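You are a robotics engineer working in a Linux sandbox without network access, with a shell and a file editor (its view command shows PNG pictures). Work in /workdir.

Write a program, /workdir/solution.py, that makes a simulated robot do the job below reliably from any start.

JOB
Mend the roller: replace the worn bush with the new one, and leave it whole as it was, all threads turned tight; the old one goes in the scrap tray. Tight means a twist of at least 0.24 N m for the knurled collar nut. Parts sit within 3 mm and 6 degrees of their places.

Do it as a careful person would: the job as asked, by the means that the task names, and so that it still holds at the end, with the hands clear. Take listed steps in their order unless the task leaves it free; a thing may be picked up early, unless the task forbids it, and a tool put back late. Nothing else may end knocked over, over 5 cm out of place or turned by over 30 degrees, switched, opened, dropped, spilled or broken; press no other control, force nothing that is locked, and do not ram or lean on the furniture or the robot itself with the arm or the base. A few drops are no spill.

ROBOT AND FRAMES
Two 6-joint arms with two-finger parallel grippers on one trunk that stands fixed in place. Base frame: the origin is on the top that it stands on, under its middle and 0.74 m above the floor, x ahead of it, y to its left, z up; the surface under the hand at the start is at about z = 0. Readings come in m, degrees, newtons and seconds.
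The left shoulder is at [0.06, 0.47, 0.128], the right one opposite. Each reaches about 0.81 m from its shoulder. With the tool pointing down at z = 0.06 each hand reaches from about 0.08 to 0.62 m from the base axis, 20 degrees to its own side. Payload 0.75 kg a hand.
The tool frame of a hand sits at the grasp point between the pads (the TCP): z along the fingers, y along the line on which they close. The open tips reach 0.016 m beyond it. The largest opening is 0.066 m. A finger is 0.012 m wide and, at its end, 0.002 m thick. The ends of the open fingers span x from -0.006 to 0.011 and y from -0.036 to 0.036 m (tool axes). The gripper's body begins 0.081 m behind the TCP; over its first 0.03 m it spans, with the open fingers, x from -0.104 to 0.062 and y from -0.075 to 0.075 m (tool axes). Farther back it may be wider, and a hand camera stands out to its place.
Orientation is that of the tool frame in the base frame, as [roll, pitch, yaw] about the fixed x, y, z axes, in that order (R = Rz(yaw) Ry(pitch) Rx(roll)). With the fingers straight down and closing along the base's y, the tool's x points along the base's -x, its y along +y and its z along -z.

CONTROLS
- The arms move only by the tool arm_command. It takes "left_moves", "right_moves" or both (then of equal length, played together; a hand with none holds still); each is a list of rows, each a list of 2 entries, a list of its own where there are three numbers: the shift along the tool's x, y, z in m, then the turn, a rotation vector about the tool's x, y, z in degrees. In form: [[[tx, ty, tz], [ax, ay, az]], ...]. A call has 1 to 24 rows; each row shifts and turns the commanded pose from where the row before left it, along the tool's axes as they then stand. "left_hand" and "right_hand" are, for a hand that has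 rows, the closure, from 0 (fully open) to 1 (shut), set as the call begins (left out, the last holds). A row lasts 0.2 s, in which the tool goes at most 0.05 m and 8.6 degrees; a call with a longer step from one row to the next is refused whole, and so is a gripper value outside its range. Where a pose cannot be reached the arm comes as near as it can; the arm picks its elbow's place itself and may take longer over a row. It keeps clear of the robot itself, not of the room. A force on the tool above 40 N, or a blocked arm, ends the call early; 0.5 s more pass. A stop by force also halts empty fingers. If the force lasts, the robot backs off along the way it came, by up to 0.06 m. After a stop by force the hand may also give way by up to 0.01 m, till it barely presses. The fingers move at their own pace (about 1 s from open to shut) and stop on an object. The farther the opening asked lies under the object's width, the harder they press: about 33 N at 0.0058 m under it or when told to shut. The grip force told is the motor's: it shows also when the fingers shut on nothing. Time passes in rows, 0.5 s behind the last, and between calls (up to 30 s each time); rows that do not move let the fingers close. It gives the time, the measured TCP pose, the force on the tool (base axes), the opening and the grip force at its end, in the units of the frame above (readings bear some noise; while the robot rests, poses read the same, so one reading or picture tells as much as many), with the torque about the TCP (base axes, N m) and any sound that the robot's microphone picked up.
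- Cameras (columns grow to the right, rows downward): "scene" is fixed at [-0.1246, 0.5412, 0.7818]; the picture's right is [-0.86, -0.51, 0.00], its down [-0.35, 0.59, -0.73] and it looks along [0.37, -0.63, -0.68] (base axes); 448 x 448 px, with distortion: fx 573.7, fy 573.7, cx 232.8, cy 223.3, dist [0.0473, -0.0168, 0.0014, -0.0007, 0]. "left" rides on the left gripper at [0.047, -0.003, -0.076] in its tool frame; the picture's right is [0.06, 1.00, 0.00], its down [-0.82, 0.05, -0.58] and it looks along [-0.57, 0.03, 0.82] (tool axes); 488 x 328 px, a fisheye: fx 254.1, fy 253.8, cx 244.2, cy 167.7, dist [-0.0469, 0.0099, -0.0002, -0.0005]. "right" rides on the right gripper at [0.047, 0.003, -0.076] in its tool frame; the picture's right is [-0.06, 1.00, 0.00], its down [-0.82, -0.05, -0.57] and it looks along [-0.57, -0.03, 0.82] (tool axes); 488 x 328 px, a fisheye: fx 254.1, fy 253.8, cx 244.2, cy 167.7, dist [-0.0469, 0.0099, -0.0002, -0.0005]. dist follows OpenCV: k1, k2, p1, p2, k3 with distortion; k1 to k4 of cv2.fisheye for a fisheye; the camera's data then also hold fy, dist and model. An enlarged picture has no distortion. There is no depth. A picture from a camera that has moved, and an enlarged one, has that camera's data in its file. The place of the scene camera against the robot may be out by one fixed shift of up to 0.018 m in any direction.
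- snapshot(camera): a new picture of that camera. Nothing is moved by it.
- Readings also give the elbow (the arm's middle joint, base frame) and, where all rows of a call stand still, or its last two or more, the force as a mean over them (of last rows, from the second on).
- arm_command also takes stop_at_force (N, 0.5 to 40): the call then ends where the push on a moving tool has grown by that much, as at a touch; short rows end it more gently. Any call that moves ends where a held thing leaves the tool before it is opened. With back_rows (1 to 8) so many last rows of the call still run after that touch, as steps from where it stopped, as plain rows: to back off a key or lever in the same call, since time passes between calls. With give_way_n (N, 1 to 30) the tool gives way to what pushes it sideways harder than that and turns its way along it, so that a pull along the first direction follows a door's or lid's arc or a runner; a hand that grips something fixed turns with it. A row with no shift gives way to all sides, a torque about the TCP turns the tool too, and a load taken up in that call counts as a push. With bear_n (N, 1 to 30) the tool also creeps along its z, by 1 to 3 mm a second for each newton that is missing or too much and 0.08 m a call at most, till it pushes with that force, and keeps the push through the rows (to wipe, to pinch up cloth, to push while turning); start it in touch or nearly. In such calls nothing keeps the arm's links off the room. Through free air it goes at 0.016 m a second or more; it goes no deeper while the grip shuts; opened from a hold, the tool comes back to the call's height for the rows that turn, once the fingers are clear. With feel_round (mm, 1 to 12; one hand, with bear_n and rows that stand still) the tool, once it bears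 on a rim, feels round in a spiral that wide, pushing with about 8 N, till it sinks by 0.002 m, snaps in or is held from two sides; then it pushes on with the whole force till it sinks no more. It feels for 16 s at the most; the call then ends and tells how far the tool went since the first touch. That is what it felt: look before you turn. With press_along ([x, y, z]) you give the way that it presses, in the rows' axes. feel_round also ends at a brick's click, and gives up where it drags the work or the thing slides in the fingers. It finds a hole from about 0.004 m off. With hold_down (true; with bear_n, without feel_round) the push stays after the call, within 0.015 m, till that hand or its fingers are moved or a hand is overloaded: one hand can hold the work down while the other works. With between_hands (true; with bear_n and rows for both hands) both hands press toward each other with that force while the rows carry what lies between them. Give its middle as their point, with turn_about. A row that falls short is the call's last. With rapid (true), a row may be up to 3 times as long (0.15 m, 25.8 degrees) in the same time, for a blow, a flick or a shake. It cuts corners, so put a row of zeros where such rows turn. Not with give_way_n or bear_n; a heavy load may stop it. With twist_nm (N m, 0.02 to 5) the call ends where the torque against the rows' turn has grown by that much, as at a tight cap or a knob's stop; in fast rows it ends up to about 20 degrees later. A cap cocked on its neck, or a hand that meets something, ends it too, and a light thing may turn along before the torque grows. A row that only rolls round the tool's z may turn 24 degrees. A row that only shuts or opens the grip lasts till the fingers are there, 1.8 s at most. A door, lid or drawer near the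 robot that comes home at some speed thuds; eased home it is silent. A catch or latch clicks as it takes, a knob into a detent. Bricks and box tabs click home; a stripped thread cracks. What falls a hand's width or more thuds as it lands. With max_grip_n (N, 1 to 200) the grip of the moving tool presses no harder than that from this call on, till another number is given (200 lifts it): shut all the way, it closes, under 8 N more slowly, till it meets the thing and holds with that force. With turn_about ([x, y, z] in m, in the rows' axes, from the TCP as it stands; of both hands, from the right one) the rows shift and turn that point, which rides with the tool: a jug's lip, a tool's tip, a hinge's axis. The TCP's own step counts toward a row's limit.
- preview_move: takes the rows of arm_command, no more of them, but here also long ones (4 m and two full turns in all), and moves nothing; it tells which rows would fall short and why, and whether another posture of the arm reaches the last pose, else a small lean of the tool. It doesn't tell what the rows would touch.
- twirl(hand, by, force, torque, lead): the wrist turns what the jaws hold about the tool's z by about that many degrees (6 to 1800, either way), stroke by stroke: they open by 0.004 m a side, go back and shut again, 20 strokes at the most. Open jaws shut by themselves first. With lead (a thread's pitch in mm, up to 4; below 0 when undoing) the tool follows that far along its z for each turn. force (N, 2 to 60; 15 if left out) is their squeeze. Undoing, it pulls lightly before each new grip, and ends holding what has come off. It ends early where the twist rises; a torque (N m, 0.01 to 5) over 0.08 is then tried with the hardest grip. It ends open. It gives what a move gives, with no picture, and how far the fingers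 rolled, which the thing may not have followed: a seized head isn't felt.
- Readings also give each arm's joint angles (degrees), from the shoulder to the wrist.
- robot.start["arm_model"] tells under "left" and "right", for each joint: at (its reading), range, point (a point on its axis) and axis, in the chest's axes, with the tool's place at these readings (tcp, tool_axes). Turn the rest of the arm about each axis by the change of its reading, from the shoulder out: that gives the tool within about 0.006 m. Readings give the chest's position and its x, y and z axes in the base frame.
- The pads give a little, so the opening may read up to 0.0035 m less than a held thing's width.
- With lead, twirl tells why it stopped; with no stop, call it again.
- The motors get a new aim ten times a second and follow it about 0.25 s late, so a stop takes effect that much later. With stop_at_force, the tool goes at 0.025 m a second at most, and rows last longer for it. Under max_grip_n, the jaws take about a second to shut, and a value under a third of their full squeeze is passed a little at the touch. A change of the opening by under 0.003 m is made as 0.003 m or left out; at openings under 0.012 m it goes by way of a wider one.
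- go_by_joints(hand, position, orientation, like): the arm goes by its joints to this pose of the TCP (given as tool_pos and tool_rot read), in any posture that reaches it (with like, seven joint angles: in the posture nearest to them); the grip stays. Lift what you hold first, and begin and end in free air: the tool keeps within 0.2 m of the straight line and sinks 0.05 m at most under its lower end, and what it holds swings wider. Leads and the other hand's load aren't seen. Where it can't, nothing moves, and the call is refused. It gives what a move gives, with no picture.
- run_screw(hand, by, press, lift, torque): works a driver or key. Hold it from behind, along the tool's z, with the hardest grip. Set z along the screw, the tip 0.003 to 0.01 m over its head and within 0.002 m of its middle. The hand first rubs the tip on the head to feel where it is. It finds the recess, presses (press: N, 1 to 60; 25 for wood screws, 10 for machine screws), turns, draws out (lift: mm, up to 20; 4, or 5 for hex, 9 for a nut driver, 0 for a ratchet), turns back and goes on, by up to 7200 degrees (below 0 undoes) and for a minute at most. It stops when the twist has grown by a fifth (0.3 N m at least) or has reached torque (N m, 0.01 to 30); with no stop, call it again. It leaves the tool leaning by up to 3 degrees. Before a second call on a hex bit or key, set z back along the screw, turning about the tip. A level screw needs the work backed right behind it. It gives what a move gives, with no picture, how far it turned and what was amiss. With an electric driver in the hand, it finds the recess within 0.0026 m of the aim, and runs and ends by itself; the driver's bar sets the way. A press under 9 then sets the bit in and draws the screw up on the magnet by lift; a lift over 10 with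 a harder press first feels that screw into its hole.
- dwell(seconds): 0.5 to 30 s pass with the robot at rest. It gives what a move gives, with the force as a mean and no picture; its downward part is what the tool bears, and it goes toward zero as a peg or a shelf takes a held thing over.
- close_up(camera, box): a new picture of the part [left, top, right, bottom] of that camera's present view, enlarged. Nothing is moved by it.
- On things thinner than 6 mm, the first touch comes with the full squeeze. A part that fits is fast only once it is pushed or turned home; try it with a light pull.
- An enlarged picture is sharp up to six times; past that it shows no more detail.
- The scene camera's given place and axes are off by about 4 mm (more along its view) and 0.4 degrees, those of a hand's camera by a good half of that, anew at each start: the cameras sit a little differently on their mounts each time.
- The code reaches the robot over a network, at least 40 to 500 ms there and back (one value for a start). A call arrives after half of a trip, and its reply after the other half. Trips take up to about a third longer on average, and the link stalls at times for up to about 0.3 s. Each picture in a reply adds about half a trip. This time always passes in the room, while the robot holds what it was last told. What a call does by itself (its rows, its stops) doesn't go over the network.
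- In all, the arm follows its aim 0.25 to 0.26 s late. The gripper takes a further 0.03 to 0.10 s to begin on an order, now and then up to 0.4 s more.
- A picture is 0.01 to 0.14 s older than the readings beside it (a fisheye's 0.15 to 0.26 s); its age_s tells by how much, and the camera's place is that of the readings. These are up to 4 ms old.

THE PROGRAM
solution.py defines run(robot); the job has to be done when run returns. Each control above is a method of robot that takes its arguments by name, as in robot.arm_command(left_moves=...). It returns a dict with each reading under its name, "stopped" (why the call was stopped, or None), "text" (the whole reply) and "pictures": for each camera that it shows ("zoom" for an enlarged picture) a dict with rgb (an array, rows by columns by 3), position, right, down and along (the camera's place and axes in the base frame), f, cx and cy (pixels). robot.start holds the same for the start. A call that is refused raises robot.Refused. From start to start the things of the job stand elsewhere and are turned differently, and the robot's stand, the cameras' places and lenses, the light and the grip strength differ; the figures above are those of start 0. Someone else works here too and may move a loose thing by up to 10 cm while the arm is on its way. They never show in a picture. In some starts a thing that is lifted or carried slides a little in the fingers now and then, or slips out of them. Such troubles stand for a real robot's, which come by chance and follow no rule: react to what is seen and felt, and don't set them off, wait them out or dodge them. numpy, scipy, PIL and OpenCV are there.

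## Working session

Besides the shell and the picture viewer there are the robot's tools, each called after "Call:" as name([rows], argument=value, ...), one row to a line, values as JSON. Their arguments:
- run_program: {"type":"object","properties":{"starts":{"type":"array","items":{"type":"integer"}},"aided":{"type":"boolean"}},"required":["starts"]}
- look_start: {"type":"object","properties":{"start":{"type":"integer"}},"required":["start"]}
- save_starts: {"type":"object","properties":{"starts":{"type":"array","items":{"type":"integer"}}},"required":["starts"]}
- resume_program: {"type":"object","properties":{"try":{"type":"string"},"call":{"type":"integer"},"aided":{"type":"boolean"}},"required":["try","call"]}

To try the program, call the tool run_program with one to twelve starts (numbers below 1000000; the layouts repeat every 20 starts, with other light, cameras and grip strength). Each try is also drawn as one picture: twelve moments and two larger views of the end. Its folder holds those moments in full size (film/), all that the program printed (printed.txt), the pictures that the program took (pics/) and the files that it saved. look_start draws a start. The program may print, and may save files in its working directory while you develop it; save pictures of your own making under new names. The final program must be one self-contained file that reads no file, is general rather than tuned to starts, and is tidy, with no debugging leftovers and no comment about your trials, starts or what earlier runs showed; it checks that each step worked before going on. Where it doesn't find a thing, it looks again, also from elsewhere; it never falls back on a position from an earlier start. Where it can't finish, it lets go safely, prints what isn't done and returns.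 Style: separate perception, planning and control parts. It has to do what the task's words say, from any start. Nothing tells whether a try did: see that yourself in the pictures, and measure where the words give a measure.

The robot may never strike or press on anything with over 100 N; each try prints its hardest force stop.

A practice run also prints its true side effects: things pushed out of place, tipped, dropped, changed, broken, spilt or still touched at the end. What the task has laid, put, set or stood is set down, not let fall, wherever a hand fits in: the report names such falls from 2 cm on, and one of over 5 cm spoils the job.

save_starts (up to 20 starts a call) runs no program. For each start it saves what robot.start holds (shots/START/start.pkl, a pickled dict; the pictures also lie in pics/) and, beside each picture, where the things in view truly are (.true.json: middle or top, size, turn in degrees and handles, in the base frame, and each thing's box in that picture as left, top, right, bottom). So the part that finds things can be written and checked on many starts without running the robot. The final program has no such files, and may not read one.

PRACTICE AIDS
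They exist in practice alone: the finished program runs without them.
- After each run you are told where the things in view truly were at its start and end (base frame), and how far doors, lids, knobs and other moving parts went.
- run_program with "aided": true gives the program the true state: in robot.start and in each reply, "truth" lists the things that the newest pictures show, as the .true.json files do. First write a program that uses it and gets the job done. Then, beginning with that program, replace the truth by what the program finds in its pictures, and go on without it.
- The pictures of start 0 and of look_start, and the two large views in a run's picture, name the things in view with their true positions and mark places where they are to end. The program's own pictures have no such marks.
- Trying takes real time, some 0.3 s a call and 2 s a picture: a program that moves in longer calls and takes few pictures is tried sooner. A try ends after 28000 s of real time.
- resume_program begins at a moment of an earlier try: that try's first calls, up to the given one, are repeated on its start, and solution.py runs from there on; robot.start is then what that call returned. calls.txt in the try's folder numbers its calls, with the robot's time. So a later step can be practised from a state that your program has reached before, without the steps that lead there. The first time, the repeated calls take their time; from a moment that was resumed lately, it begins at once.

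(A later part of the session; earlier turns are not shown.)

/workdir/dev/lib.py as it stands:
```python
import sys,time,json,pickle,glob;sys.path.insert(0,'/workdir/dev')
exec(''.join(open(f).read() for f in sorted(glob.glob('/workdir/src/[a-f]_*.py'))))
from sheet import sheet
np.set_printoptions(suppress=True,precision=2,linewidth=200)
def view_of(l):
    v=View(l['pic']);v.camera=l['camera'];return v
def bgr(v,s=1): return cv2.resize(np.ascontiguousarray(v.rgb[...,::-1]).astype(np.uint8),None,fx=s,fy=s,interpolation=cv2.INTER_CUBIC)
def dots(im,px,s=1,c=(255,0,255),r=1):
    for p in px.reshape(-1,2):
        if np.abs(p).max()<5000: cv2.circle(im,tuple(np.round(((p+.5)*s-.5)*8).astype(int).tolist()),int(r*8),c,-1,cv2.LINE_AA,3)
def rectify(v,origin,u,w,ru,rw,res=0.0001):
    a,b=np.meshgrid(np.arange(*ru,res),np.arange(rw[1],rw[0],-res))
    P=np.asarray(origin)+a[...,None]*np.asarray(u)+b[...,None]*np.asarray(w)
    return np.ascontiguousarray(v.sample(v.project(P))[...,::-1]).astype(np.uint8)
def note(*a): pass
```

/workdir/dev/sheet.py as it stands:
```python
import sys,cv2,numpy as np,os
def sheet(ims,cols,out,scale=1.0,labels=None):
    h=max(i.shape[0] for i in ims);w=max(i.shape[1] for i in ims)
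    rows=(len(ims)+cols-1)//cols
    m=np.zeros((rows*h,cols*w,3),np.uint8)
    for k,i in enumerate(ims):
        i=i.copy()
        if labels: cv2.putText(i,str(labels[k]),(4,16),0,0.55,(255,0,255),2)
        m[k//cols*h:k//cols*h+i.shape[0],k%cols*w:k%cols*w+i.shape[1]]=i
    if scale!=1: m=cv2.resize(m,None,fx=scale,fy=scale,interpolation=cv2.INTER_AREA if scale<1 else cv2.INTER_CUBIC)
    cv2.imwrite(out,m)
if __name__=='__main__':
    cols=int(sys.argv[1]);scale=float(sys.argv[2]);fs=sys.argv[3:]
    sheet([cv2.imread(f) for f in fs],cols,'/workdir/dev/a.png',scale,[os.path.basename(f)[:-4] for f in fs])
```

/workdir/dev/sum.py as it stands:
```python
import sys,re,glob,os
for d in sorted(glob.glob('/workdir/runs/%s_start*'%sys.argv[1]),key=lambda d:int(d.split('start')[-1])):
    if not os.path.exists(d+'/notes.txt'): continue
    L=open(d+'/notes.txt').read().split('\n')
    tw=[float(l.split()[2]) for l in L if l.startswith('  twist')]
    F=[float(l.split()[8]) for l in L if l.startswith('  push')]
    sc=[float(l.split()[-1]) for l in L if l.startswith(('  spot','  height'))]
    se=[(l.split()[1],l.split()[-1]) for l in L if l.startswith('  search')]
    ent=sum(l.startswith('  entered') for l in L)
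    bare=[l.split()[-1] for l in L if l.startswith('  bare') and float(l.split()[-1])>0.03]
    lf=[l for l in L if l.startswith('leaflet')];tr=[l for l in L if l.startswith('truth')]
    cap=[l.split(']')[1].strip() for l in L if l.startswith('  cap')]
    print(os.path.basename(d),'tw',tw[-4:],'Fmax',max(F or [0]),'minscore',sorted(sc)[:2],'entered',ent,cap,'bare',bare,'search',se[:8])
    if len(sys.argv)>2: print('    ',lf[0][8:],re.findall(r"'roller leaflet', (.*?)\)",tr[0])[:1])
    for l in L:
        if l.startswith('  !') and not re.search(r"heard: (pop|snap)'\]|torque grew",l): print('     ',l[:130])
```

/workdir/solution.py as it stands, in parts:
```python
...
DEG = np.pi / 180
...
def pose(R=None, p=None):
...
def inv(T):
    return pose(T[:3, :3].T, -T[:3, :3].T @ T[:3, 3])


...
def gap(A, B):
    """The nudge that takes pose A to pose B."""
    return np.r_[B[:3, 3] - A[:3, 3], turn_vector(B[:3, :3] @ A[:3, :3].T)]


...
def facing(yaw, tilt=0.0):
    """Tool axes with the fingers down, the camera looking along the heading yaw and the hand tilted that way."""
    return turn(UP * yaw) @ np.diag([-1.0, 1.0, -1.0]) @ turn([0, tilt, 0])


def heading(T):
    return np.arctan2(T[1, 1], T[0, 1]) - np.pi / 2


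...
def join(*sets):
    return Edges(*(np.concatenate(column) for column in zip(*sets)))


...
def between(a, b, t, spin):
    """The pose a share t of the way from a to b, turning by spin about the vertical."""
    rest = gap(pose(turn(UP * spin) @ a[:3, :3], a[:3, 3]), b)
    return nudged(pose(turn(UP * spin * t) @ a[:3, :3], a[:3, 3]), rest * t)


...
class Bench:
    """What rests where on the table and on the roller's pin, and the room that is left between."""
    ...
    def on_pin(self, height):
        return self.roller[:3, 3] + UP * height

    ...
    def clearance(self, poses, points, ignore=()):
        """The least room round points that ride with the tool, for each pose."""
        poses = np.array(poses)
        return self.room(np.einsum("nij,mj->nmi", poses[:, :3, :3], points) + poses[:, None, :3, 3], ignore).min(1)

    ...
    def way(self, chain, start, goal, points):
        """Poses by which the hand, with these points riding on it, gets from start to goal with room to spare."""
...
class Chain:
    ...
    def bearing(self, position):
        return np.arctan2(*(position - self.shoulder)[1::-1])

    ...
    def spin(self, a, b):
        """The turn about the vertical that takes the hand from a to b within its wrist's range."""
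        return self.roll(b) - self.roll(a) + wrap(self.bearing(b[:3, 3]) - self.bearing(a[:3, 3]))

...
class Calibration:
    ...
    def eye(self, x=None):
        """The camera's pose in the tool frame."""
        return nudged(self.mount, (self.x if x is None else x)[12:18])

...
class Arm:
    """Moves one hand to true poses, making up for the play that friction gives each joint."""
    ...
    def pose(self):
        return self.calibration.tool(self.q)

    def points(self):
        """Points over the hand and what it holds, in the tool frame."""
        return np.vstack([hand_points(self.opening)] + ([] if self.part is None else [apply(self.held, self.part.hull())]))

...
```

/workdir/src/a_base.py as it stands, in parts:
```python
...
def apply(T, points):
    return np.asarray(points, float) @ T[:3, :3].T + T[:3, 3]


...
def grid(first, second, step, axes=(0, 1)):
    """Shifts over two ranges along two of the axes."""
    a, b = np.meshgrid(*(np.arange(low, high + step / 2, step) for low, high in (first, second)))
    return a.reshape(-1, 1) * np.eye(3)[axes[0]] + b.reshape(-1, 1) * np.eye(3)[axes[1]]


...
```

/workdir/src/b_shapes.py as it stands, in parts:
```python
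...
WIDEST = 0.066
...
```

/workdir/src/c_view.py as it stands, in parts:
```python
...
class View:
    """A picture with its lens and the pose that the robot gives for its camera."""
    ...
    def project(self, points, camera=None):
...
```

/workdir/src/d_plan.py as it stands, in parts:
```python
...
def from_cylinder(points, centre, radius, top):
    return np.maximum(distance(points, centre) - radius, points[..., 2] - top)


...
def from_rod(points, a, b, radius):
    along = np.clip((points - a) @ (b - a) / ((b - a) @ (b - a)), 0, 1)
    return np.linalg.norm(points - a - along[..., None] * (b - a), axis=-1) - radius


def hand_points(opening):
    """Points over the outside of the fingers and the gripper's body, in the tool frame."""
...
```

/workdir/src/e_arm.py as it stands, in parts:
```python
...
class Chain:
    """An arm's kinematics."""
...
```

```bash
cd /workdir && python3 dev/sum.py 021 l; cat runs/021_start11/notes.txt | head -40; ls runs/021_start11 runs/021_start11/pics
```

```text
021_start0 tw [0.34, 0.37, 0.39, 0.49] Fmax 16.1 minscore [0.06, 0.58] entered 9 ['snap'] bare [] search [('worn', '0.78')]
     (array([430.,  35.,   0.]), 0) 1.14 ['[0.515, 0.05], -90.0']
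        ! 155 arm_command ['stopped in row 8 (left hand): the held thing left the tool; the commanded pose is now the measured one']
021_start11 tw [] Fmax 0 minscore [] entered 0 [] bare [] search []
Traceback (most recent call last):
  File "solution.py", line 1839, in run
    try: _run(Spy(robot))
         ~~~~^^^^^^^^^^^^
  File "solution.py", line 1779, in run
    step()
    ~~~~^^
  File "solution.py", line 1772, in finish
    self.rest(arm)
    ~~~~~~~~~^^^^^
  File "solution.py", line 1366, in rest
    self.go_round(arm, arm.rest_pose)
    ~~~~~~~~~~~~~^^^^^^^^^^^^^^^^^^^^
  File "solution.py", line 1360, in go_round
    for stop in self.bench.way(arm.chain, arm.pose, goal, arm.points()):
                ^^^^^^^^^^^^^^
AttributeError: 'NoneType' object has no attribute 'way'

truth [('scrap tray', [0.31, -0.2], -93.0), ('roller leaflet', [0.56, 0.204], -90.0)]
runs/021_start11:
calls.txt
film
film.png
log.pkl
notes.txt
pics
printed.txt
solution.py

runs/021_start11/pics:
000_left.json
000_left.png
000_right.json
000_right.png
000_scene.json
000_scene.pngTraceback (most recent call last):
  File "/workdir/dev/sum.py", line 14, in <module>
    if len(sys.argv)>2: print('    ',lf[0][8:],re.findall(r"'roller leaflet', (.*?)\)",tr[0])[:1])
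                                     ~~^^^
IndexError: list index out of range
```

```bash
cd /workdir && grep -n "TROUBLE\|^pick_up\|^set_down\|^recover\|  !" runs/021_start16/notes.txt | head -60; ls runs/021_start16
```

```text
12:  ! 22 arm_command ['heard: pop']
15:set_down left left [ -1.9 164.5   0. ]  call 24
51:set_down left left [ -1.9 164.5   0. ]  call 128
67:set_down left left [ -1.9 164.5   0. ]  call 152
83:set_down left left [ -1.9 164.5   0. ]  call 176
95:TROUBLE the left arm did not follow
96:recover  call 194
98:TROUBLE the left arm did not follow
99:recover  call 199
101:TROUBLE the left arm did not follow
102:recover  call 204
108:set_down left right [140. -30.   0.] call 217
119:pick_up right worn bush call 231
138:pick_up right new bush call 263
141:set_down right left [140. -30.   0.] call 270
152:pick_up left new bush call 283
156:pick_up right new bush call 286
159:set_down right left [140. -30.   0.] call 294
170:pick_up left new bush call 306
184:pick_up left steel sleeve call 336
185:TROUBLE the left arm did not follow
186:recover  call 339
187:pick_up left steel sleeve call 343
188:TROUBLE the left arm did not follow
189:recover  call 344
190:pick_up left steel sleeve call 348
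191:TROUBLE the left arm did not follow
192:recover  call 349
193:pick_up left steel sleeve call 353
194:TROUBLE the left arm did not follow
195:recover  call 354
196:pick_up left steel sleeve call 358
197:TROUBLE the left arm did not follow
198:recover  call 359
199:pick_up left steel sleeve call 363
200:TROUBLE the left arm did not follow
201:recover  call 364
202:pick_up left steel sleeve call 368
203:TROUBLE the left arm did not follow
204:recover  call 369
205:pick_up left steel sleeve call 373
206:TROUBLE the left arm did not follow
207:recover  call 374
208:pick_up left steel sleeve call 378
209:TROUBLE the left arm did not follow
210:recover  call 379
211:pick_up left steel sleeve call 383
212:TROUBLE the left arm did not follow
calls.txt
film
film.png
log.pkl
notes.txt
pics
printed.txt
solution.py
```

```bash
cd /workdir && sed -n 76,118p runs/021_start16/notes.txt | cut -c1-170; sed -n 170,188p runs/021_start16/notes.txt | cut -c1-170; sed -n 188,206p runs/021_start16/calls.txt | cut -c1-260; sed -n 335,346p runs/021_start16/calls.txt | cut -c1-260
```

```text
  look 30 left t 292.2 fix [-0.1  0.   0. ] 0.82 82 at [-235.8   94.2   74.4] 1
  spot thrust collar [-140.4  199.1   -0.1] 0.91
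take_off steel sleeve call 166
  look 31 left t 299.4 fix [ 0.3 -0.   0. ] 0.76 158 at [  1.4   0.5 150.9] 45
  look 32 left t 304.6 fix [ 0.2 -0.1 -0. ] 0.73 91 at [ 0.1 -0.1 67.3] 45
  held steel sleeve [-1.3  0.2 29.2] [-0.1 -0.2] 0.73 0.048
  look 33 left t 310.4 fix [-0.2  0.5 -0.1] 0.86 108 at [ -0.5   1.2 149.6] 45
set_down left left [ -1.9 164.5   0. ]  call 176
  held steel sleeve [-1.6  0.2 29.5] [ 0.1 -0.2] 0.86 0.048
  look 34 left t 328.9 fix [ 0.1 -0.7  0.5] 0.84 38 at [-142.9   29.2  132.1] 107
  bare [-130.  110.    0.] seen 1.00 other 0.00
  held steel sleeve [-1.5  0.2 29.4] [-0.  -0.1] 0.76 0.048
  look 35 left t 333.6 fix [0. 0. 0.] 0.88 14 at [-228.2    1.    54.9] 90
  push depth 3.2 lag 3.1 moved 5.8 F 8.9 give 6.5
  push depth 6.5 lag 6.4 moved 0.0 F 9.3 give 6.5
  touch -0.1
  look 36 left t 344.7 fix [0. 0. 0.] 0.65 13 at [-228.6   -2.1   85.2] 90
  spot steel sleeve [-129.8  106.7    0.2] 0.82
take_off worn bush call 191
TROUBLE the left arm did not follow
recover  call 194
take_off worn bush call 198
TROUBLE the left arm did not follow
recover  call 199
take_off worn bush call 203
TROUBLE the left arm did not follow
recover  call 204
take_off worn bush call 208
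  look 37 left t 379.2 fix [ 0.4 -0.  -0.1] 0.84 137 at [ -0.    0.2 150.3] 0
  look 38 left t 384.4 fix [-0.2 -0.5 -0.1] 0.74 58 at [-0.1  0.  67.6] 0
  held worn bush [-1.6  0.4 33.1] [ 0.4 -0.3] 0.74 0.0273
  look 39 left t 390.4 fix [ 0.  -0.  -0.2] 0.9 113 at [ -0.5  -0.9 156.7] 0
set_down left right [140. -30.   0.] call 217
  held worn bush [-1.7  0.4 33.3] [ 0.4 -0.3] 0.76 0.0273
  look 40 left t 397.0 fix [ 0.2 -0.4  0.1] 0.9 72 at [ 40.8 -45.7 129.6] 0
  bare [140. -30.   0.] seen 1.00 other 0.00
  held worn bush [-1.7  0.4 33.3] [ 0.4 -0.2] 0.75 0.0273
  look 41 left t 401.4 fix [0. 0. 0.] 0.64 14 at [  39.9 -135.4   57. ] 0
  push depth 3.2 lag 2.8 moved 5.3 F 6.0 give 6.5
  push depth 6.5 lag 5.9 moved 0.1 F 9.3 give 6.5
  touch -0.6
  look 42 left t 413.1 fix [0. 0. 0.] 0.52 15 at [  41.5 -136.9   88.7] 0
  spot worn bush [139.7 -31.6   0.1] 0.82
pick_up left new bush call 306
  look 60 left t 574.4 fix [0. 0. 0.] 0.63 17 at [  45.  -160.9   78.6] 0
  spot new bush [140.7 -55.5  -0.2] 0.79
put_on new bush call 315
  held new bush [ 0.2 -0.  34.8] [-0.1  0.5] 0.75 0.0267
  look 61 left t 592.7 fix [0.1 0.7 0.2] 0.87 119 at [  1.5   1.4 170.2] 0
  held new bush [ 0.2  0.1 34.7] [-0.1  0.6] 0.74 0.0264
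  look 62 left t 600.7 fix [-0.  -1.4 -0.4] 0.9 92 at [  0.5  -1.4 120.5] 0
  entered [ 0.2 -0.5  1.4] [-0.3 -0.1  0. ] [ 0.6  2.4 -2.7]
  push depth 2.7 lag 2.8 moved 6.2 F 1.8 give 5.4
  push depth 5.4 lag 5.4 moved 0.1 F 6.1 give 5.4
  seat [ 0.3 -0.7 -0. ] [-0.4 -0.  -0.1] [-0.6  4.4  7. ]
  look 63 left t 622.9 fix [-0.2  0.6  0.2] 0.8 140 at [ -0.7  -0.5 152.7] 0
  height new bush [ 98.1 104.5  35.5] 0.66
pick_up left steel sleeve call 336
TROUBLE the left arm did not follow
recover  call 339
pick_up left steel sleeve call 343
TROUBLE the left arm did not follow
188 340.8 s arm_command
189 342.1 s arm_command
190 344.7 s arm_command
191 344.8 s snapshot
192 347.9 s arm_command
193 353.2 s arm_command
194 354.4 s arm_command
195 355.2 s arm_command
196 356.8 s arm_command
197 357.5 s arm_command
198 359.1 s arm_command
199 360.8 s arm_command
200 361.5 s arm_command
201 363.1 s arm_command
202 363.9 s arm_command
203 365.4 s arm_command
204 367.0 s arm_command
205 367.8 s arm_command
206 369.3 s arm_command
335 622.9 s arm_command
336 622.9 s snapshot
337 626.1 s arm_command
338 630.6 s arm_command
339 631.6 s arm_command
340 632.4 s arm_command
341 634.0 s arm_command
342 634.7 s arm_command
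343 636.3 s arm_command
344 637.9 s arm_command
345 638.7 s arm_command
346 640.3 s arm_command
```

```bash
cd /workdir && ls shots | head -30; cat runs/021_start11/calls.txt | cut -c1-200; python3 - <<'E'
import pickle,numpy as np
for n in range(20):
    s=pickle.load(open(f'shots/{n}/start.pkl','rb'))
    print(n,s['left_tool_pos'],s['left_tool_rot'],s['left_joint angles'],'|',s['right_tool_pos'],s['right_tool_rot'],s['right_joint angles'])
print(s['arm_model']['right']['range'])
E
```

```text
0
1
10
11
12
13
14
15
16
17
18
19
2
3
4
5
6
7
8
9
1 1.9 s arm_command
0 [0.31, 0.2817, 0.3132] [179.7, -0.4, 180.0] [37.0, -6.4, 0.0, 80.9, 0.0, 106.0, 37.0] | [0.2819, -0.0678, 0.2705] [-179.4, -0.4, -179.9] [61.1, 24.0, 0.0, 48.0, 0.1, 108.7, 61.0]
1 [0.2961, 0.2962, 0.3454] [179.7, -0.4, 179.9] [36.4, -8.1, 0.0, 76.3, 0.0, 112.4, 36.3] | [0.3003, -0.4698, 0.3262] [-179.9, -0.4, -179.8] [0.1, -19.2, 0.0, 90.8, -0.1, 108.9, -0.2]
2 [0.2903, 0.3386, 0.358] [179.7, -0.4, 180.0] [29.7, -12.4, 0.0, 78.1, 0.0, 114.9, 29.7] | [0.3004, -0.4701, 0.3266] [-179.9, -0.3, -179.9] [0.1, -19.3, 0.0, 90.7, -0.1, 108.9, -0.2]
3 [0.3026, 0.1851, 0.2724] [179.5, -0.3, -180.0] [49.6, 3.9, 0.0, 76.7, 0.0, 99.9, 49.5] | [0.2841, -0.0621, 0.2709] [-179.3, -0.2, 179.9] [61.3, 26.0, 0.0, 44.8, -0.1, 110.0, 61.2]
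4 [0.2988, 0.2936, 0.3293] [179.7, -0.3, -180.0] [36.5, -8.6, 0.0, 80.0, -0.1, 109.0, 36.4] | [0.3006, -0.4701, 0.3263] [-179.9, -0.5, -179.8] [0.1, -19.2, 0.0, 90.8, -0.1, 108.9, -0.2]
5 [0.3339, 0.2526, 0.273] [179.7, -0.4, 179.9] [38.4, -1.0, 0.0, 82.6, 0.0, 98.9, 38.3] | [0.288, -0.0377, 0.2704] [-179.3, -0.4, -179.9] [62.2, 35.4, 0.0, 28.6, 0.0, 116.9, 62.1]
6 [0.2815, 0.0706, 0.2707] [179.3, -0.4, 179.9] [61.0, 23.3, 0.0, 49.2, 0.0, 108.3, 60.8] | [0.3013, -0.1865, 0.2717] [-179.5, -0.4, 180.0] [49.6, 3.6, 0.0, 77.2, 0.0, 99.8, 49.5]
7 [0.2782, 0.0823, 0.2713] [179.5, -0.4, 179.8] [60.6, 19.9, 0.0, 54.4, 0.1, 106.4, 60.4] | [0.3245, -0.141, 0.2718] [-179.6, -0.4, -179.9] [51.2, 14.4, 0.0, 62.6, 0.1, 103.6, 51.0]
8 [0.3388, 0.2924, 0.2725] [179.6, -0.4, 180.0] [32.6, -4.6, 0.0, 86.9, -0.1, 98.3, 32.5] | [0.2801, -0.0745, 0.2709] [-179.3, -0.4, 179.9] [60.9, 22.2, 0.0, 51.0, 0.0, 107.6, 60.9]
9 [0.2907, 0.2027, 0.2727] [179.6, -0.3, 179.8] [49.2, -0.2, 0.0, 81.8, 0.0, 99.0, 49.0] | [0.2871, -0.042, 0.2701] [-179.2, -0.4, -179.9] [62.0, 33.2, 0.0, 32.5, 0.1, 115.2, 61.9]
10 [0.33, 0.1293, 0.2708] [179.4, -0.5, 179.9] [51.6, 17.3, 0.0, 58.4, 0.1, 105.0, 51.5] | [0.2778, -0.0833, 0.2716] [-179.4, -0.3, 180.0] [60.6, 19.8, 0.0, 54.5, 0.1, 106.4, 60.5]
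11 [0.3045, 0.182, 0.2729] [179.6, -0.3, 179.9] [49.7, 4.6, 0.0, 75.7, 0.0, 100.2, 49.6] | [0.2888, -0.0275, 0.2686] [-179.3, -0.4, -180.0] [62.7, 44.5, 0.0, 11.5, 0.0, 124.9, 62.6]
12 [0.3299, 0.2579, 0.2727] [179.6, -0.4, 179.9] [38.3, -2.2, 0.0, 84.1, -0.1, 98.7, 38.1] | [0.2853, -0.0539, 0.2708] [-179.3, -0.4, -180.0] [61.6, 28.6, 0.0, 40.4, 0.0, 111.8, 61.5]
13 [0.3222, 0.1475, 0.2714] [179.5, -0.5, 179.9] [50.9, 12.8, 0.0, 64.9, 0.1, 103.0, 50.8] | [0.2735, -0.0968, 0.3007] [-179.4, -0.4, -180.0] [60.2, 18.7, 0.0, 50.4, 0.1, 111.7, 60.1]
14 [0.3271, 0.1375, 0.2714] [179.4, -0.4, 179.9] [51.2, 15.4, 0.0, 61.2, 0.0, 104.2, 51.1] | [0.3214, -0.15, 0.2718] [-179.5, -0.4, 180.0] [50.8, 12.4, 0.0, 65.4, 0.0, 102.9, 50.8]
15 [0.3336, 0.1196, 0.2712] [179.5, -0.5, 179.9] [52.0, 19.9, 0.0, 54.4, 0.1, 106.4, 51.9] | [0.3194, -0.1535, 0.2716] [-179.5, -0.5, -179.9] [50.6, 11.5, 0.0, 66.8, 0.1, 102.4, 50.5]
16 [0.3308, 0.1265, 0.2711] [179.5, -0.5, 179.9] [51.7, 18.1, 0.0, 57.2, 0.1, 105.4, 51.6] | [0.3156, -0.1617, 0.2716] [-179.5, -0.5, 180.0] [50.3, 9.6, 0.0, 69.4, 0.1, 101.7, 50.3]
17 [0.3069, 0.1758, 0.2715] [179.5, -0.5, 179.8] [49.9, 6.1, 0.0, 74.2, 0.1, 100.6, 49.7] | [0.2839, -0.0615, 0.2706] [-179.3, -0.4, 180.0] [61.3, 26.1, 0.0, 44.5, 0.1, 110.1, 61.2]
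18 [0.2738, 0.0961, 0.2943] [179.3, -0.4, 179.8] [60.2, 18.2, 0.0, 52.4, 0.0, 110.2, 60.0] | [0.3219, -0.1486, 0.2712] [-179.5, -0.4, -179.9] [50.9, 12.7, 0.0, 65.1, 0.0, 102.9, 50.7]
19 [0.3656, 0.3383, 0.2723] [179.7, -0.6, -180.0] [23.3, -4.1, 0.0, 86.3, 0.0, 98.5, 23.3] | [0.3008, -0.4699, 0.3264] [180.0, -0.3, -179.9] [0.0, -19.2, 0.0, 90.7, -0.1, 108.9, -0.1]
[[-175.0, 175.0], [-104.0, 70.0], [0.0, 0.0], [2.0, 178.0], [-175.0, 175.0], [-105.0, 126.0], [-175.0, 175.0]]
```

View /workdir/runs/021_start16/film.png

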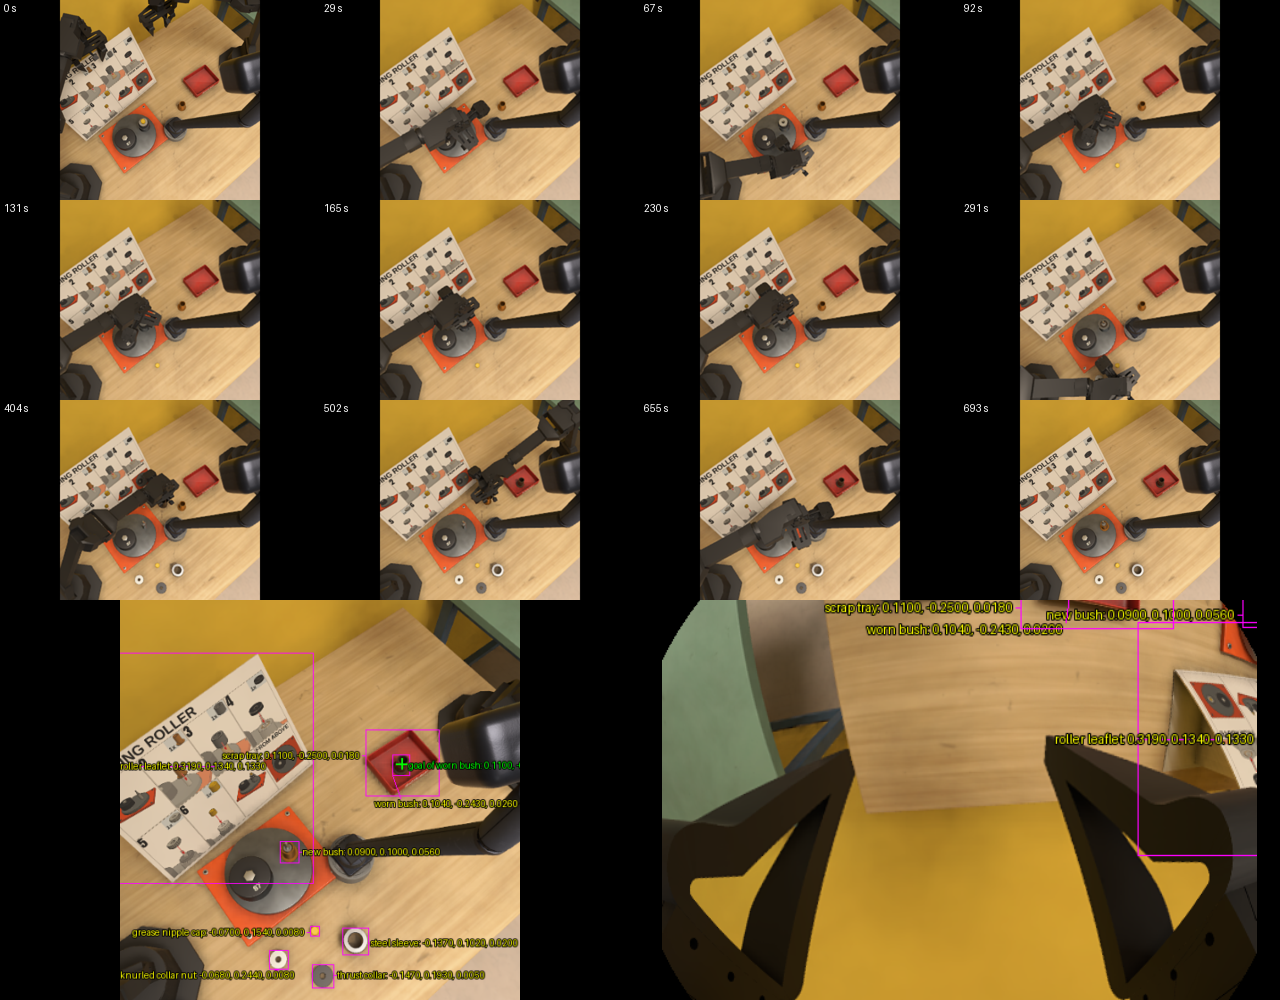

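```bash
cd /workdir && cat src/[a-f]_*.py > solution.py && cat >> solution.py <<'E'

def note(*a): pass
import pickle
def run(robot):
    np.set_printoptions(suppress=True,precision=3,linewidth=200)
    LOG,_=pickle.load(open('/workdir/runs/021_start16/log.pkl','rb'))
    L=LOG[36]
    class R:
        pass
    r=robot.snapshot(camera='left'); r2=robot.snapshot(camera='right')
    st=dict(robot.start); 
    print(list(st.keys()))
    if 'arm_model' not in st: st['arm_model']=pickle.load(open('/workdir/shots/16/start.pkl','rb'))['arm_model']
    st['pictures']={'left':r['pictures']['left'],'right':r2['pictures']['right']}
    robot.start=st
    arm=Arm(robot,'left')
    bench=Bench(L['roller'],[arm.chain.shoulder,arm.chain.shoulder*[1,-1,1]]);bench.leaflet=L['leaflet'];bench.mast=L['mast']
    print('mast',bench.mast,'pose',arm.pose[:3,3],'true',L['tool'][:3,3])
    goal=pose(facing(0),bench.on_pin(.15))
    stops=bench.way(arm.chain,L['tool'],goal,arm.points())
    for T in stops: print(T[:3,3],heading(T)/DEG)
    def prev(poses):
        rows=[];a=arm.read
        for b in poses:
            rows.append((gap(np.eye(4),inv(a)@b).reshape(2,3)/[[1],[DEG]]).tolist());a=b
        r=robot.preview_move(left_moves=rows)
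        return r
    P=[];a=arm.read
    for b in stops:
        P+=[between(a,b,t,arm.chain.spin(a,b)) for t in np.linspace(0,1,7)[1:]];a=b
    for i,T in enumerate(P): print(i+1,T[:3,3],round(heading(T)/DEG),bench.clearance([T],arm.points()))
    r=prev(P[:24]);print(r['text']);print([k for k in r])
E
cp solution.py dev/exp_prev.py
```

```text
(no output)
```

Call:
resume_program(try="021_start16", call=191)

```text
start 16: the program ran to its end; ended at 345 s after 3 calls; force stops 0; side effects: none; picture: runs/022_start16/film.png
truly, at the start (base frame, m): new bush middle [0.068, -0.096, 0.022], turned -116.0 degrees; steel sleeve middle [0.09, 0.1, 0.058], turned -90.0 degrees; thrust collar middle [0.09, 0.1, 0.084], turned -90.0 degrees; knurled collar nut middle [0.09, 0.1, 0.097], turned -90.0 degrees; grease nipple cap middle [0.09, 0.1, 0.113], turned -90.0 degrees; scrap tray top [0.11, -0.25, 0.004], turned -93.0 degrees; roller leaflet middle [0.319, 0.134, 0.133], turned -84.0 degrees; scrap tray middle [0.11, -0.25, 0.018], turned -93.0 degrees
truly, at the end (base frame, m): new bush middle [0.068, -0.096, 0.022], turned -116.0 degrees; steel sleeve middle [-0.137, 0.102, 0.02], turned -44.0 degrees; thrust collar middle [-0.147, 0.193, 0.005], turned -94.0 degrees; knurled collar nut middle [-0.068, 0.244, 0.008], turned 134.0 degrees; grease nipple cap middle [-0.07, 0.154, 0.008], turned -90.0 degrees; worn bush middle [0.09, 0.1, 0.056], turned -88.0 degrees; scrap tray top [0.11, -0.25, 0.004], turned -93.0 degrees; scrap tray middle [0.11, -0.25, 0.018], turned -93.0 degrees; roller leaflet middle [0.319, 0.134, 0.133], turned -84.0 degrees
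['stopped', 'text', 'time', 'left_tool_pos', 'left_tool_rot', 'left_wrist_force', 'left_torque', 'left_opening', 'left_finger_force', 'left_joint angles', 'left_elbow', 'right_tool_pos', 'right_tool_rot', 'right_wrist_force', 'right_torque', 'right_opening', 'right_finger_force', 'right_joint angles', 'right_elbow', 'chest position', 'chest axes', 'taken', 'pictures', 'arm_model']
mast [0.005 0.003 0.   ] pose [-0.146  0.095  0.083] true [-0.13   0.103  0.085]
[-0.13   0.103  0.25 ] 89.7704572686045
[0.098 0.105 0.25 ] 0.0
[0.098 0.105 0.15 ] 0.0
1 [-0.144  0.097  0.111] 88 [0.003]
2 [-0.141  0.098  0.139] 88 [0.003]
3 [-0.138  0.099  0.166] 89 [0.003]
4 [-0.135  0.1    0.194] 89 [0.01]
5 [-0.133  0.102  0.222] 89 [0.027]
6 [-0.13   0.103  0.25 ] 90 [0.045]
7 [-0.092  0.103  0.25 ] -225 [0.028]
8 [-0.054  0.104  0.25 ] -180 [0.041]
9 [-0.016  0.104  0.25 ] -135 [0.068]
10 [0.022 0.104 0.25 ] -90 [0.083]
11 [0.06  0.104 0.25 ] -45 [0.081]
12 [0.098 0.105 0.25 ] 0 [0.112]
13 [0.098 0.105 0.233] 0 [0.096]
14 [0.098 0.105 0.217] 0 [0.08]
15 [0.098 0.105 0.2  ] 0 [0.063]
16 [0.098 0.105 0.183] 0 [0.046]
17 [0.098 0.105 0.167] 0 [0.03]
18 [0.098 0.105 0.15 ] 0 [0.025]
left hand would fall short: row 9, 10, 11, 12, 13, 14, 15, 16, 17, 18 (row 9: the arm would meet the robot's body; short by 0.005 m and 5.0 degrees; another posture of the arm reaches the last pose)
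['stopped', 'text', 'left hand would fall short', 'pictures']
```

```bash
cd /workdir && cat src/[a-f]_*.py > solution.py && cat >> solution.py <<'E'

def note(*a): pass
import pickle,re
def run(robot):
    np.set_printoptions(suppress=True,precision=3,linewidth=200)
    arm=Arm(robot,'left')
    def prev(poses):
        rows=[];a=arm.read
        for b in poses:
            rows.append((gap(np.eye(4),inv(a)@b).reshape(2,3)/[[1],[DEG]]).tolist());a=b
        return robot.preview_move(left_moves=rows)['text']
    out=[]
    for z in (0.03,0.09,0.15,0.2,0.25,0.31):
      for x in (-0.25,-0.18,-0.12,-0.06,0,0.06,0.12,0.18):
        line=[]
        for roll in (-150,-90,0,90,150):
            f=lambda y: pose(facing(arm.chain.bearing(np.array([x,y,z]))+roll*DEG),[x,y,z])
            a=arm.read;b=f(0.24)
            P=[between(a,b,t,arm.chain.spin(a,b)) for t in (.34,.67,1)]
            ys=0.24-0.014*np.arange(1,22)
            t=prev(P+[f(y) for y in ys])
            m=re.search(r'\(row (\d+): ([^;]*); short by ([\d.]+) m',t)
            if m:
                k=int(m.group(1))-4;why=m.group(2)
                out.append((x,z,roll,ys[k] if k>=0 else None,why,float(m.group(3)),t))
                line.append(('%4d'%(1000*ys[k]) if k>=0 else ' pre')+('B' if 'body' in why else why[:1]))
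            else:
                out.append((x,z,roll,None,None,0,t));line.append('  -- ')
        print('z',z,'x %5.2f'%x,' '.join(line))
    print(set(o[4] for o in out))
    pickle.dump(out,open('keep.pkl','wb'))
E
cp solution.py dev/exp_prev2.py
```

```text
(no output)
```

Call:
run_program(starts=[19])

```text
start 19: the program ran to its end; ended at 66 s after 240 calls; force stops 0; side effects: none; picture: runs/023_start19/film.png
truly, at the start (base frame, m): new bush middle [0.153, 0.033, 0.022], turned -174.0 degrees; steel sleeve middle [0.19, 0.15, 0.058], turned -90.0 degrees; thrust collar middle [0.19, 0.15, 0.084], turned -90.0 degrees; knurled collar nut middle [0.19, 0.15, 0.097], turned -90.0 degrees; grease nipple cap middle [0.19, 0.15, 0.113], turned -90.0 degrees; scrap tray top [0.21, -0.2, 0.004], turned -93.0 degrees; roller leaflet middle [0.429, 0.09, 0.133], turned -98.0 degrees; scrap tray middle [0.21, -0.2, 0.018], turned -93.0 degrees
truly, at the end (base frame, m): new bush middle [0.153, 0.033, 0.022], turned -174.0 degrees; steel sleeve middle [0.19, 0.15, 0.058], turned -90.0 degrees; thrust collar middle [0.19, 0.15, 0.084], turned -90.0 degrees; knurled collar nut middle [0.19, 0.15, 0.097], turned -90.0 degrees; grease nipple cap middle [0.19, 0.15, 0.113], turned -90.0 degrees; scrap tray top [0.21, -0.2, 0.004], turned -93.0 degrees; roller leaflet middle [0.429, 0.09, 0.133], turned -98.0 degrees; scrap tray middle [0.21, -0.2, 0.018], turned -93.0 degrees
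z 0.03 x -0.25  -53j  -53t  -53j  -53j  -53j
z 0.03 x -0.18   --    --    --    --    -- 
z 0.03 x -0.12   --    --    --    71B  -26B
z 0.03 x -0.06   43B   43B   71B   43B   71B
z 0.03 x  0.00   71B   99B  128B   99B   71B
z 0.03 x  0.06   71B   57B   57B   57B   30B
z 0.03 x  0.12   --    --    --    --    -- 
z 0.03 x  0.18   --    --    --    --    -- 
z 0.09 x -0.25  -40t  -40t  -40t  -40t  -40t
z 0.09 x -0.18   --    --    --    --    -- 
z 0.09 x -0.12   15B  -12B   30B   71B  -12B
z 0.09 x -0.06   71B   57B   86B   57B   71B
z 0.09 x  0.00   43B   86B  113B   86B   57B
z 0.09 x  0.06   30B   30B   30B   --     1B
z 0.09 x  0.12   --    --    --    --    -- 
z 0.09 x  0.18   --    --    --    --    -- 
z 0.15 x -0.25  -12t  -12t  -12t  -12t  -12t
z 0.15 x -0.18  -53t  -53t  -53t   43B  -40B
z 0.15 x -0.12   30B   30B   57B   71B   57B
z 0.15 x -0.06   71B   86B  113B   86B   71B
z 0.15 x  0.00   57B   71B   99B   71B   57B
z 0.15 x  0.06   --    30B   --    --    -- 
z 0.15 x  0.12   --    --    --    --    -- 
z 0.15 x  0.18   --    --    --    --    -- 
z 0.2 x -0.25   15t   15j   15t   15t   15t
z 0.2 x -0.18  -26t  -26t  -26t   71B  -26t
z 0.2 x -0.12   43B   43B   57B   57B   71B
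z 0.2 x -0.06   71B   86B  128B   86B   71B
z 0.2 x  0.00   57B   57B   30B   57B    1B
z 0.2 x  0.06   --     1B   --    --    -- 
z 0.2 x  0.12   --    --    --    --    -- 
z 0.2 x  0.18   --    --    --    --    -- 
z 0.25 x -0.25   43t   43j   43t   43j   43t
z 0.25 x -0.18    1t    1t    1t   86B    1t
z 0.25 x -0.12   43B   43B   57B   43B   71B
z 0.25 x -0.06   43B   86B  128B   86B   57B
z 0.25 x  0.00   43B   15B   30B    1B    1B
z 0.25 x  0.06  -53t  -53t  -53t  -53t  -53t
z 0.25 x  0.12  -53t  -53t  -53t  -53j  -53j
z 0.25 x  0.18  -40t  -40t  -40j  -40j  -40t
z 0.31 x -0.25   99j   99j   99j   99j   99j
z 0.31 x -0.18   57j   57j   57j   86B   57j
z 0.31 x -0.12   71B   57B   71B   57B   71B
z 0.31 x -0.06   43B   71B  113B   71B   57B
z 0.31 x  0.00    1B   15B    1B  -12j  -12j
z 0.31 x  0.06  -12j  -12j  -12j  -12j  -12j
z 0.31 x  0.12  -12j  -12j  -12j  -12j  -12j
z 0.31 x  0.18    1j    1j    1j    1j    1j
{None, 'joint 3, 5 at its end (1 is at the shoulder)', 'joint 5 at its end (1 is at the shoulder)', 'the arm is stretched', "the arm would meet the robot's body", 'joint 2 at its end (1 is at the shoulder)', 'joint 3 at its end (1 is at the shoulder)'}
```

```bash
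cd /workdir && cat > dev/keep.py <<'E'
import sys;sys.path.insert(0,"/workdir/dev")
from lib import *
import pickle
out=pickle.load(open('/workdir/runs/023_start19/keep.pkl','rb'))
st=pickle.load(open('/workdir/shots/19/start.pkl','rb'))
ch=Chain(st,'left');print(ch.hand_length)
b=Bench(pose(p=[2,2,0]),[ch.shoulder])
P=hand_points(WIDEST)
rows=[]
for x,z,roll,y,why,short,t in out:
    if why and 'body' in why:
        y=y+short
        T=pose(facing(ch.bearing(np.array([x,y,z]))+roll*DEG),[x,y,z]);rows.append((x,z,roll,y,T))
def show(f):
    cur=None
    for x,z,roll,y,T in rows:
        if (x,z)!=cur: print('\nz',z,'x %5.2f'%x,end=' ');cur=(x,z)
        print('%d:%d'%(roll,1000*f(apply(T,P)).min()),end='  ')
    print()
if __name__=='__main__':
    show(b.from_robot)
    from scipy.optimize import least_squares
    def model(p,pts):
        knee=np.array([p[0],0,p[1]]);top=np.array([p[2],0,0.6])
        return np.min([from_cylinder(pts,np.zeros(3),p[3],p[4]),from_rod(pts,np.array([p[7],0,0.08]),knee,p[5]),from_rod(pts,knee,top,p[6])],0)
    r=least_squares(lambda p:[model(p,apply(T,P)).min() for *_,T in rows],[-0.04,0.2,-0.12,0.05,0.1,0.03,0.03,0],loss='soft_l1',f_scale=0.005)
    print(r.x.round(3).tolist());show(lambda pts:model(r.x,pts))
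E
python3 dev/keep.py
```

```text
0.19971527232537825

z 0.03 x -0.12 90:-15  150:-17  
z 0.03 x -0.06 -150:-28  -90:-23  0:-24  90:-9  150:-22  
z 0.03 x  0.00 -150:-18  -90:-16  0:-4  90:-17  150:-6  
z 0.03 x  0.06 -150:-17  -90:-8  0:-4  90:-7  150:-7  
z 0.09 x -0.12 -150:-16  -90:-21  0:-22  90:-20  150:-22  
z 0.09 x -0.06 -150:-20  -90:-23  0:-21  90:-22  150:-17  
z 0.09 x  0.00 -150:-22  -90:-5  0:1  90:-5  150:-13  
z 0.09 x  0.06 -150:-15  -90:-13  0:-12  150:-14  
z 0.15 x -0.18 90:-17  150:-22  
z 0.15 x -0.12 -150:-26  -90:-21  0:-14  90:-21  150:-21  
z 0.15 x -0.06 -150:-6  -90:-18  0:-1  90:-13  150:-10  
z 0.15 x  0.00 -150:-11  -90:-13  0:9  90:-13  150:11  
z 0.15 x  0.06 -90:8  
z 0.2 x -0.18 90:-15  
z 0.2 x -0.12 -150:-20  -90:-20  0:-15  90:-19  150:-4  
z 0.2 x -0.06 -150:9  -90:6  0:30  90:7  150:9  
z 0.2 x  0.00 -150:11  -90:3  0:9  90:4  150:0  
z 0.2 x  0.06 -90:51  
z 0.25 x -0.18 90:-4  
z 0.25 x -0.12 -150:4  -90:-11  0:23  90:-11  150:21  
z 0.25 x -0.06 -150:10  -90:34  0:66  90:35  150:20  
z 0.25 x  0.00 -150:29  -90:28  0:29  90:28  150:19  
z 0.31 x -0.18 90:32  
z 0.31 x -0.12 -150:45  -90:27  0:69  90:32  150:51  
z 0.31 x -0.06 -150:48  -90:64  0:112  90:63  150:70  
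z 0.31 x  0.00 -150:67  -90:80  0:68  
[-0.103, 0.385, -0.167, -0.104, 0.1, 0.013, -0.053, 0.014]

z 0.03 x -0.12 90:6  150:0  
z 0.03 x -0.06 -150:-7  -90:-7  0:-1  90:1  150:1  
z 0.03 x  0.00 -150:-4  -90:15  0:14  90:14  150:3  
z 0.03 x  0.06 -150:3  -90:0  0:-2  90:3  150:0  
z 0.09 x -0.12 -150:-4  -90:0  0:-2  90:3  150:-5  
z 0.09 x -0.06 -150:2  -90:-8  0:-5  90:0  150:-5  
z 0.09 x  0.00 -150:-5  -90:7  0:14  90:7  150:1  
z 0.09 x  0.06 -150:3  -90:-4  0:-3  150:3  
z 0.15 x -0.18 90:5  150:-6  
z 0.15 x -0.12 -150:-4  -90:-7  0:-10  90:-8  150:-3  
z 0.15 x -0.06 -150:2  -90:-7  0:3  90:-3  150:-7  
z 0.15 x  0.00 -150:-11  -90:0  0:3  90:-1  150:1  
z 0.15 x  0.06 -90:-3  
z 0.2 x -0.18 90:3  
z 0.2 x -0.12 -150:-7  -90:-4  0:-8  90:-5  150:5  
z 0.2 x -0.06 -150:-3  -90:7  0:11  90:8  150:-3  
z 0.2 x  0.00 -150:-5  -90:-4  0:-5  90:-1  150:-7  
z 0.2 x  0.06 -90:8  
z 0.25 x -0.18 90:7  
z 0.25 x -0.12 -150:-5  -90:-5  0:0  90:7  150:3  
z 0.25 x -0.06 -150:-3  -90:4  0:15  90:4  150:-6  
z 0.25 x  0.00 -150:-1  -90:-4  0:-9  90:2  150:2  
z 0.31 x -0.18 90:3  
z 0.31 x -0.12 -150:2  -90:3  0:-5  90:3  150:-2  
z 0.31 x -0.06 -150:2  -90:11  0:15  90:11  150:2  
z 0.31 x  0.00 -150:3  -90:2  0:1  
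```

```bash
cd /workdir && cat > dev/keep2.py <<'E'
from keep import *
from scipy.optimize import least_squares
def model(p,pts):
    knee=np.array([p[0],0,p[1]]);top=np.array([p[2],0,0.7])
    return np.min([from_cylinder(pts,np.zeros(3),0.04,0.05),from_rod(pts,np.array([0,0,0.0]),knee,p[3]),from_rod(pts,knee,top,p[4])],0)
r=least_squares(lambda p:[model(p,apply(T,P)).min() for *_,T in rows],[-0.0,0.12,-0.2,0.03,0.02],loss='soft_l1',f_scale=0.005)
print(r.x.round(3).tolist());show(lambda pts:model(r.x,pts))
v=View(st['pictures']['scene']);im=cv2.resize(cv2.cvtColor(v.rgb.astype(np.uint8),cv2.COLOR_RGB2BGR),None,fx=2,fy=2)
p=r.x;knee=np.array([p[0],0,p[1]]);top=np.array([p[2],0,0.7])
for t in np.linspace(0,1,30):
    for a,b_ in((np.zeros(3),knee),(knee,top)):
        u=v.project(a+(b_-a)*t)*2;cv2.circle(im,tuple(int(k) for k in u),2,(0,255,0),-1)
    k0=np.array([-.03,0,.18]);u=v.project(k0+t*np.array([-.3,0,.17]))*2;cv2.circle(im,tuple(int(k) for k in u),2,(255,0,255),-1)
cv2.imwrite('/workdir/dev/a.png',im)
E
cd dev && python3 keep2.py
```

```text
0.19971527232537825
[-0.018, 0.133, -0.163, 0.023, 0.011]

z 0.03 x -0.12 90:3  150:-3  
z 0.03 x -0.06 -150:-9  -90:-17  0:-4  90:-3  150:0  
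z 0.03 x  0.00 -150:-11  -90:8  0:9  90:7  150:0  
z 0.03 x  0.06 -150:8  -90:-4  0:0  90:7  150:-1  
z 0.09 x -0.12 -150:-4  -90:2  0:0  90:4  150:-3  
z 0.09 x -0.06 -150:5  -90:-2  0:-4  90:1  150:-6  
z 0.09 x  0.00 -150:0  -90:4  0:18  90:4  150:3  
z 0.09 x  0.06 -150:3  -90:3  0:-7  150:8  
z 0.15 x -0.18 90:17  150:4  
z 0.15 x -0.12 -150:-2  -90:-7  0:-1  90:0  150:5  
z 0.15 x -0.06 -150:3  -90:-5  0:5  90:-1  150:-6  
z 0.15 x  0.00 -150:-6  -90:1  0:5  90:0  150:3  
z 0.15 x  0.06 -90:-1  
z 0.2 x -0.18 90:21  
z 0.2 x -0.12 -150:-6  -90:-2  0:-7  90:-3  150:8  
z 0.2 x -0.06 -150:0  -90:4  0:13  90:8  150:-2  
z 0.2 x  0.00 -150:-9  -90:-6  0:-2  90:-5  150:-6  
z 0.2 x  0.06 -90:5  
z 0.25 x -0.18 90:14  
z 0.25 x -0.12 -150:-2  -90:-5  0:-7  90:7  150:12  
z 0.25 x -0.06 -150:0  -90:5  0:13  90:5  150:-2  
z 0.25 x  0.00 -150:0  -90:-1  0:-6  90:-4  150:-1  
z 0.31 x -0.18 90:4  
z 0.31 x -0.12 -150:3  -90:-6  0:-6  90:0  150:-1  
z 0.31 x -0.06 -150:-3  -90:4  0:13  90:4  150:2  
z 0.31 x  0.00 -150:0  -90:0  0:-5  
```

View /workdir/dev/a.png

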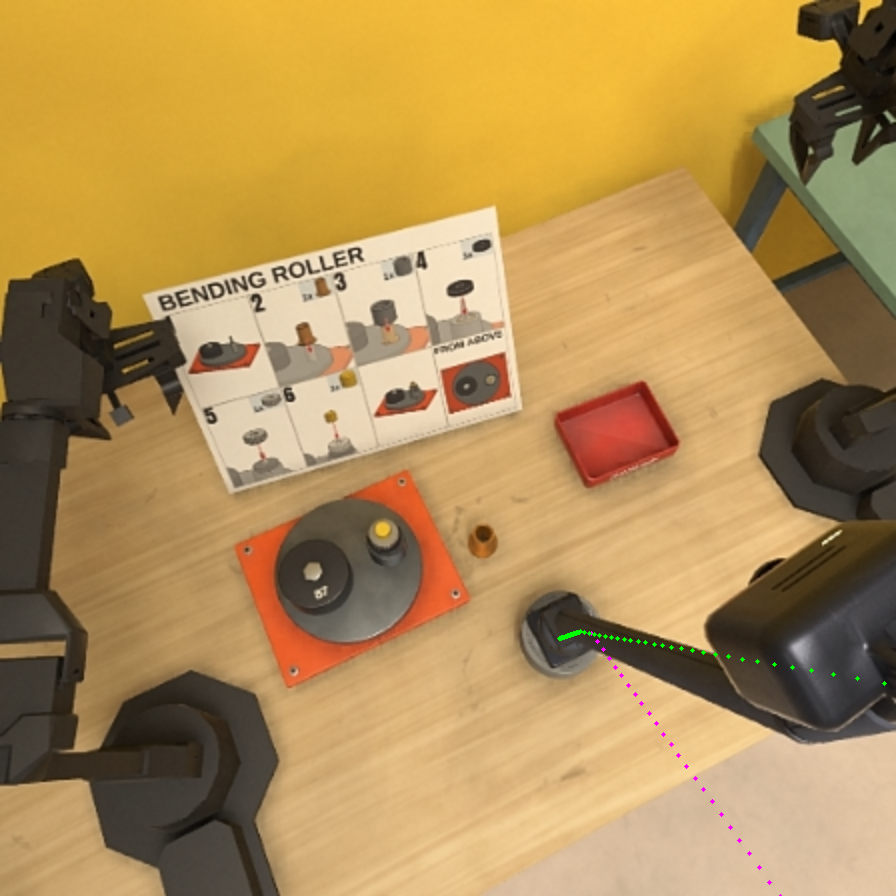

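```bash
cd /workdir/dev && cat > keep3.py <<'E'
from keep import *
v=View(st['pictures']['scene'])
G=grid((-.4,.1),(0,.8),.002,(0,2));px=v.project(G)*2
for u in ((560,640),(595,637),(650,658),(700,680),(760,705),(800,722)):
    print(u,G[np.argmin(np.linalg.norm(px-u,axis=1))].round(3))
def model(pts):
    knee=np.array([-0.01,0,0.11]);top=np.array([-0.22,0,0.7])
    return np.min([from_cylinder(pts,np.zeros(3),0.058,0.05),from_cylinder(pts,np.zeros(3),0.046,0.115),from_rod(pts,knee,top,0.035)],0)
show(model)
E
python3 keep3.py
```

```text
0.19971527232537825
(560, 640) [-0.  0.  0.]
(595, 637) [-0.04  0.    0.19]
(650, 658) [-0.08  0.    0.34]
(700, 680) [-0.12  0.    0.43]
(760, 705) [-0.15  0.    0.51]
(800, 722) [-0.16  0.    0.55]

z 0.03 x -0.12 90:-20  150:-22  
z 0.03 x -0.06 -150:-29  -90:-31  0:-29  90:-18  150:-28  
z 0.03 x  0.00 -150:-26  -90:-16  0:-4  90:-17  150:-15  
z 0.03 x  0.06 -150:-17  -90:-16  0:-13  90:-7  150:-15  
z 0.09 x -0.12 -150:-29  -90:-23  0:-23  90:-19  150:-27  
z 0.09 x -0.06 -150:-25  -90:-23  0:-27  90:-22  150:-29  
z 0.09 x  0.00 -150:-29  -90:-8  0:-4  90:-9  150:-20  
z 0.09 x  0.06 -150:-15  -90:-20  0:-19  150:-15  
z 0.15 x -0.18 90:-22  150:-34  
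z 0.15 x -0.12 -150:-23  -90:-33  0:-28  90:-29  150:-27  
z 0.15 x -0.06 -150:-20  -90:-25  0:-18  90:-19  150:-22  
z 0.15 x  0.00 -150:-32  -90:-21  0:-17  90:-21  150:-11  
z 0.15 x  0.06 -90:-22  
z 0.2 x -0.18 90:-23  
z 0.2 x -0.12 -150:-32  -90:-25  0:-33  90:-27  150:-21  
z 0.2 x -0.06 -150:-21  -90:-17  0:-10  90:-16  150:-27  
z 0.2 x  0.00 -150:-20  -90:-19  0:-30  90:-15  150:-33  
z 0.2 x  0.06 -90:-6  
z 0.25 x -0.18 90:-19  
z 0.25 x -0.12 -150:-28  -90:-29  0:-16  90:-10  150:-29  
z 0.25 x -0.06 -150:-25  -90:-14  0:-3  90:-14  150:-29  
z 0.25 x  0.00 -150:-18  -90:-23  0:-26  90:-13  150:-14  
z 0.31 x -0.18 90:-21  
z 0.31 x -0.12 -150:-22  -90:-19  0:-31  90:-22  150:-30  
z 0.31 x -0.06 -150:-32  -90:-12  0:-5  90:-12  150:-17  
z 0.31 x  0.00 -150:-13  -90:-21  0:-15  
```

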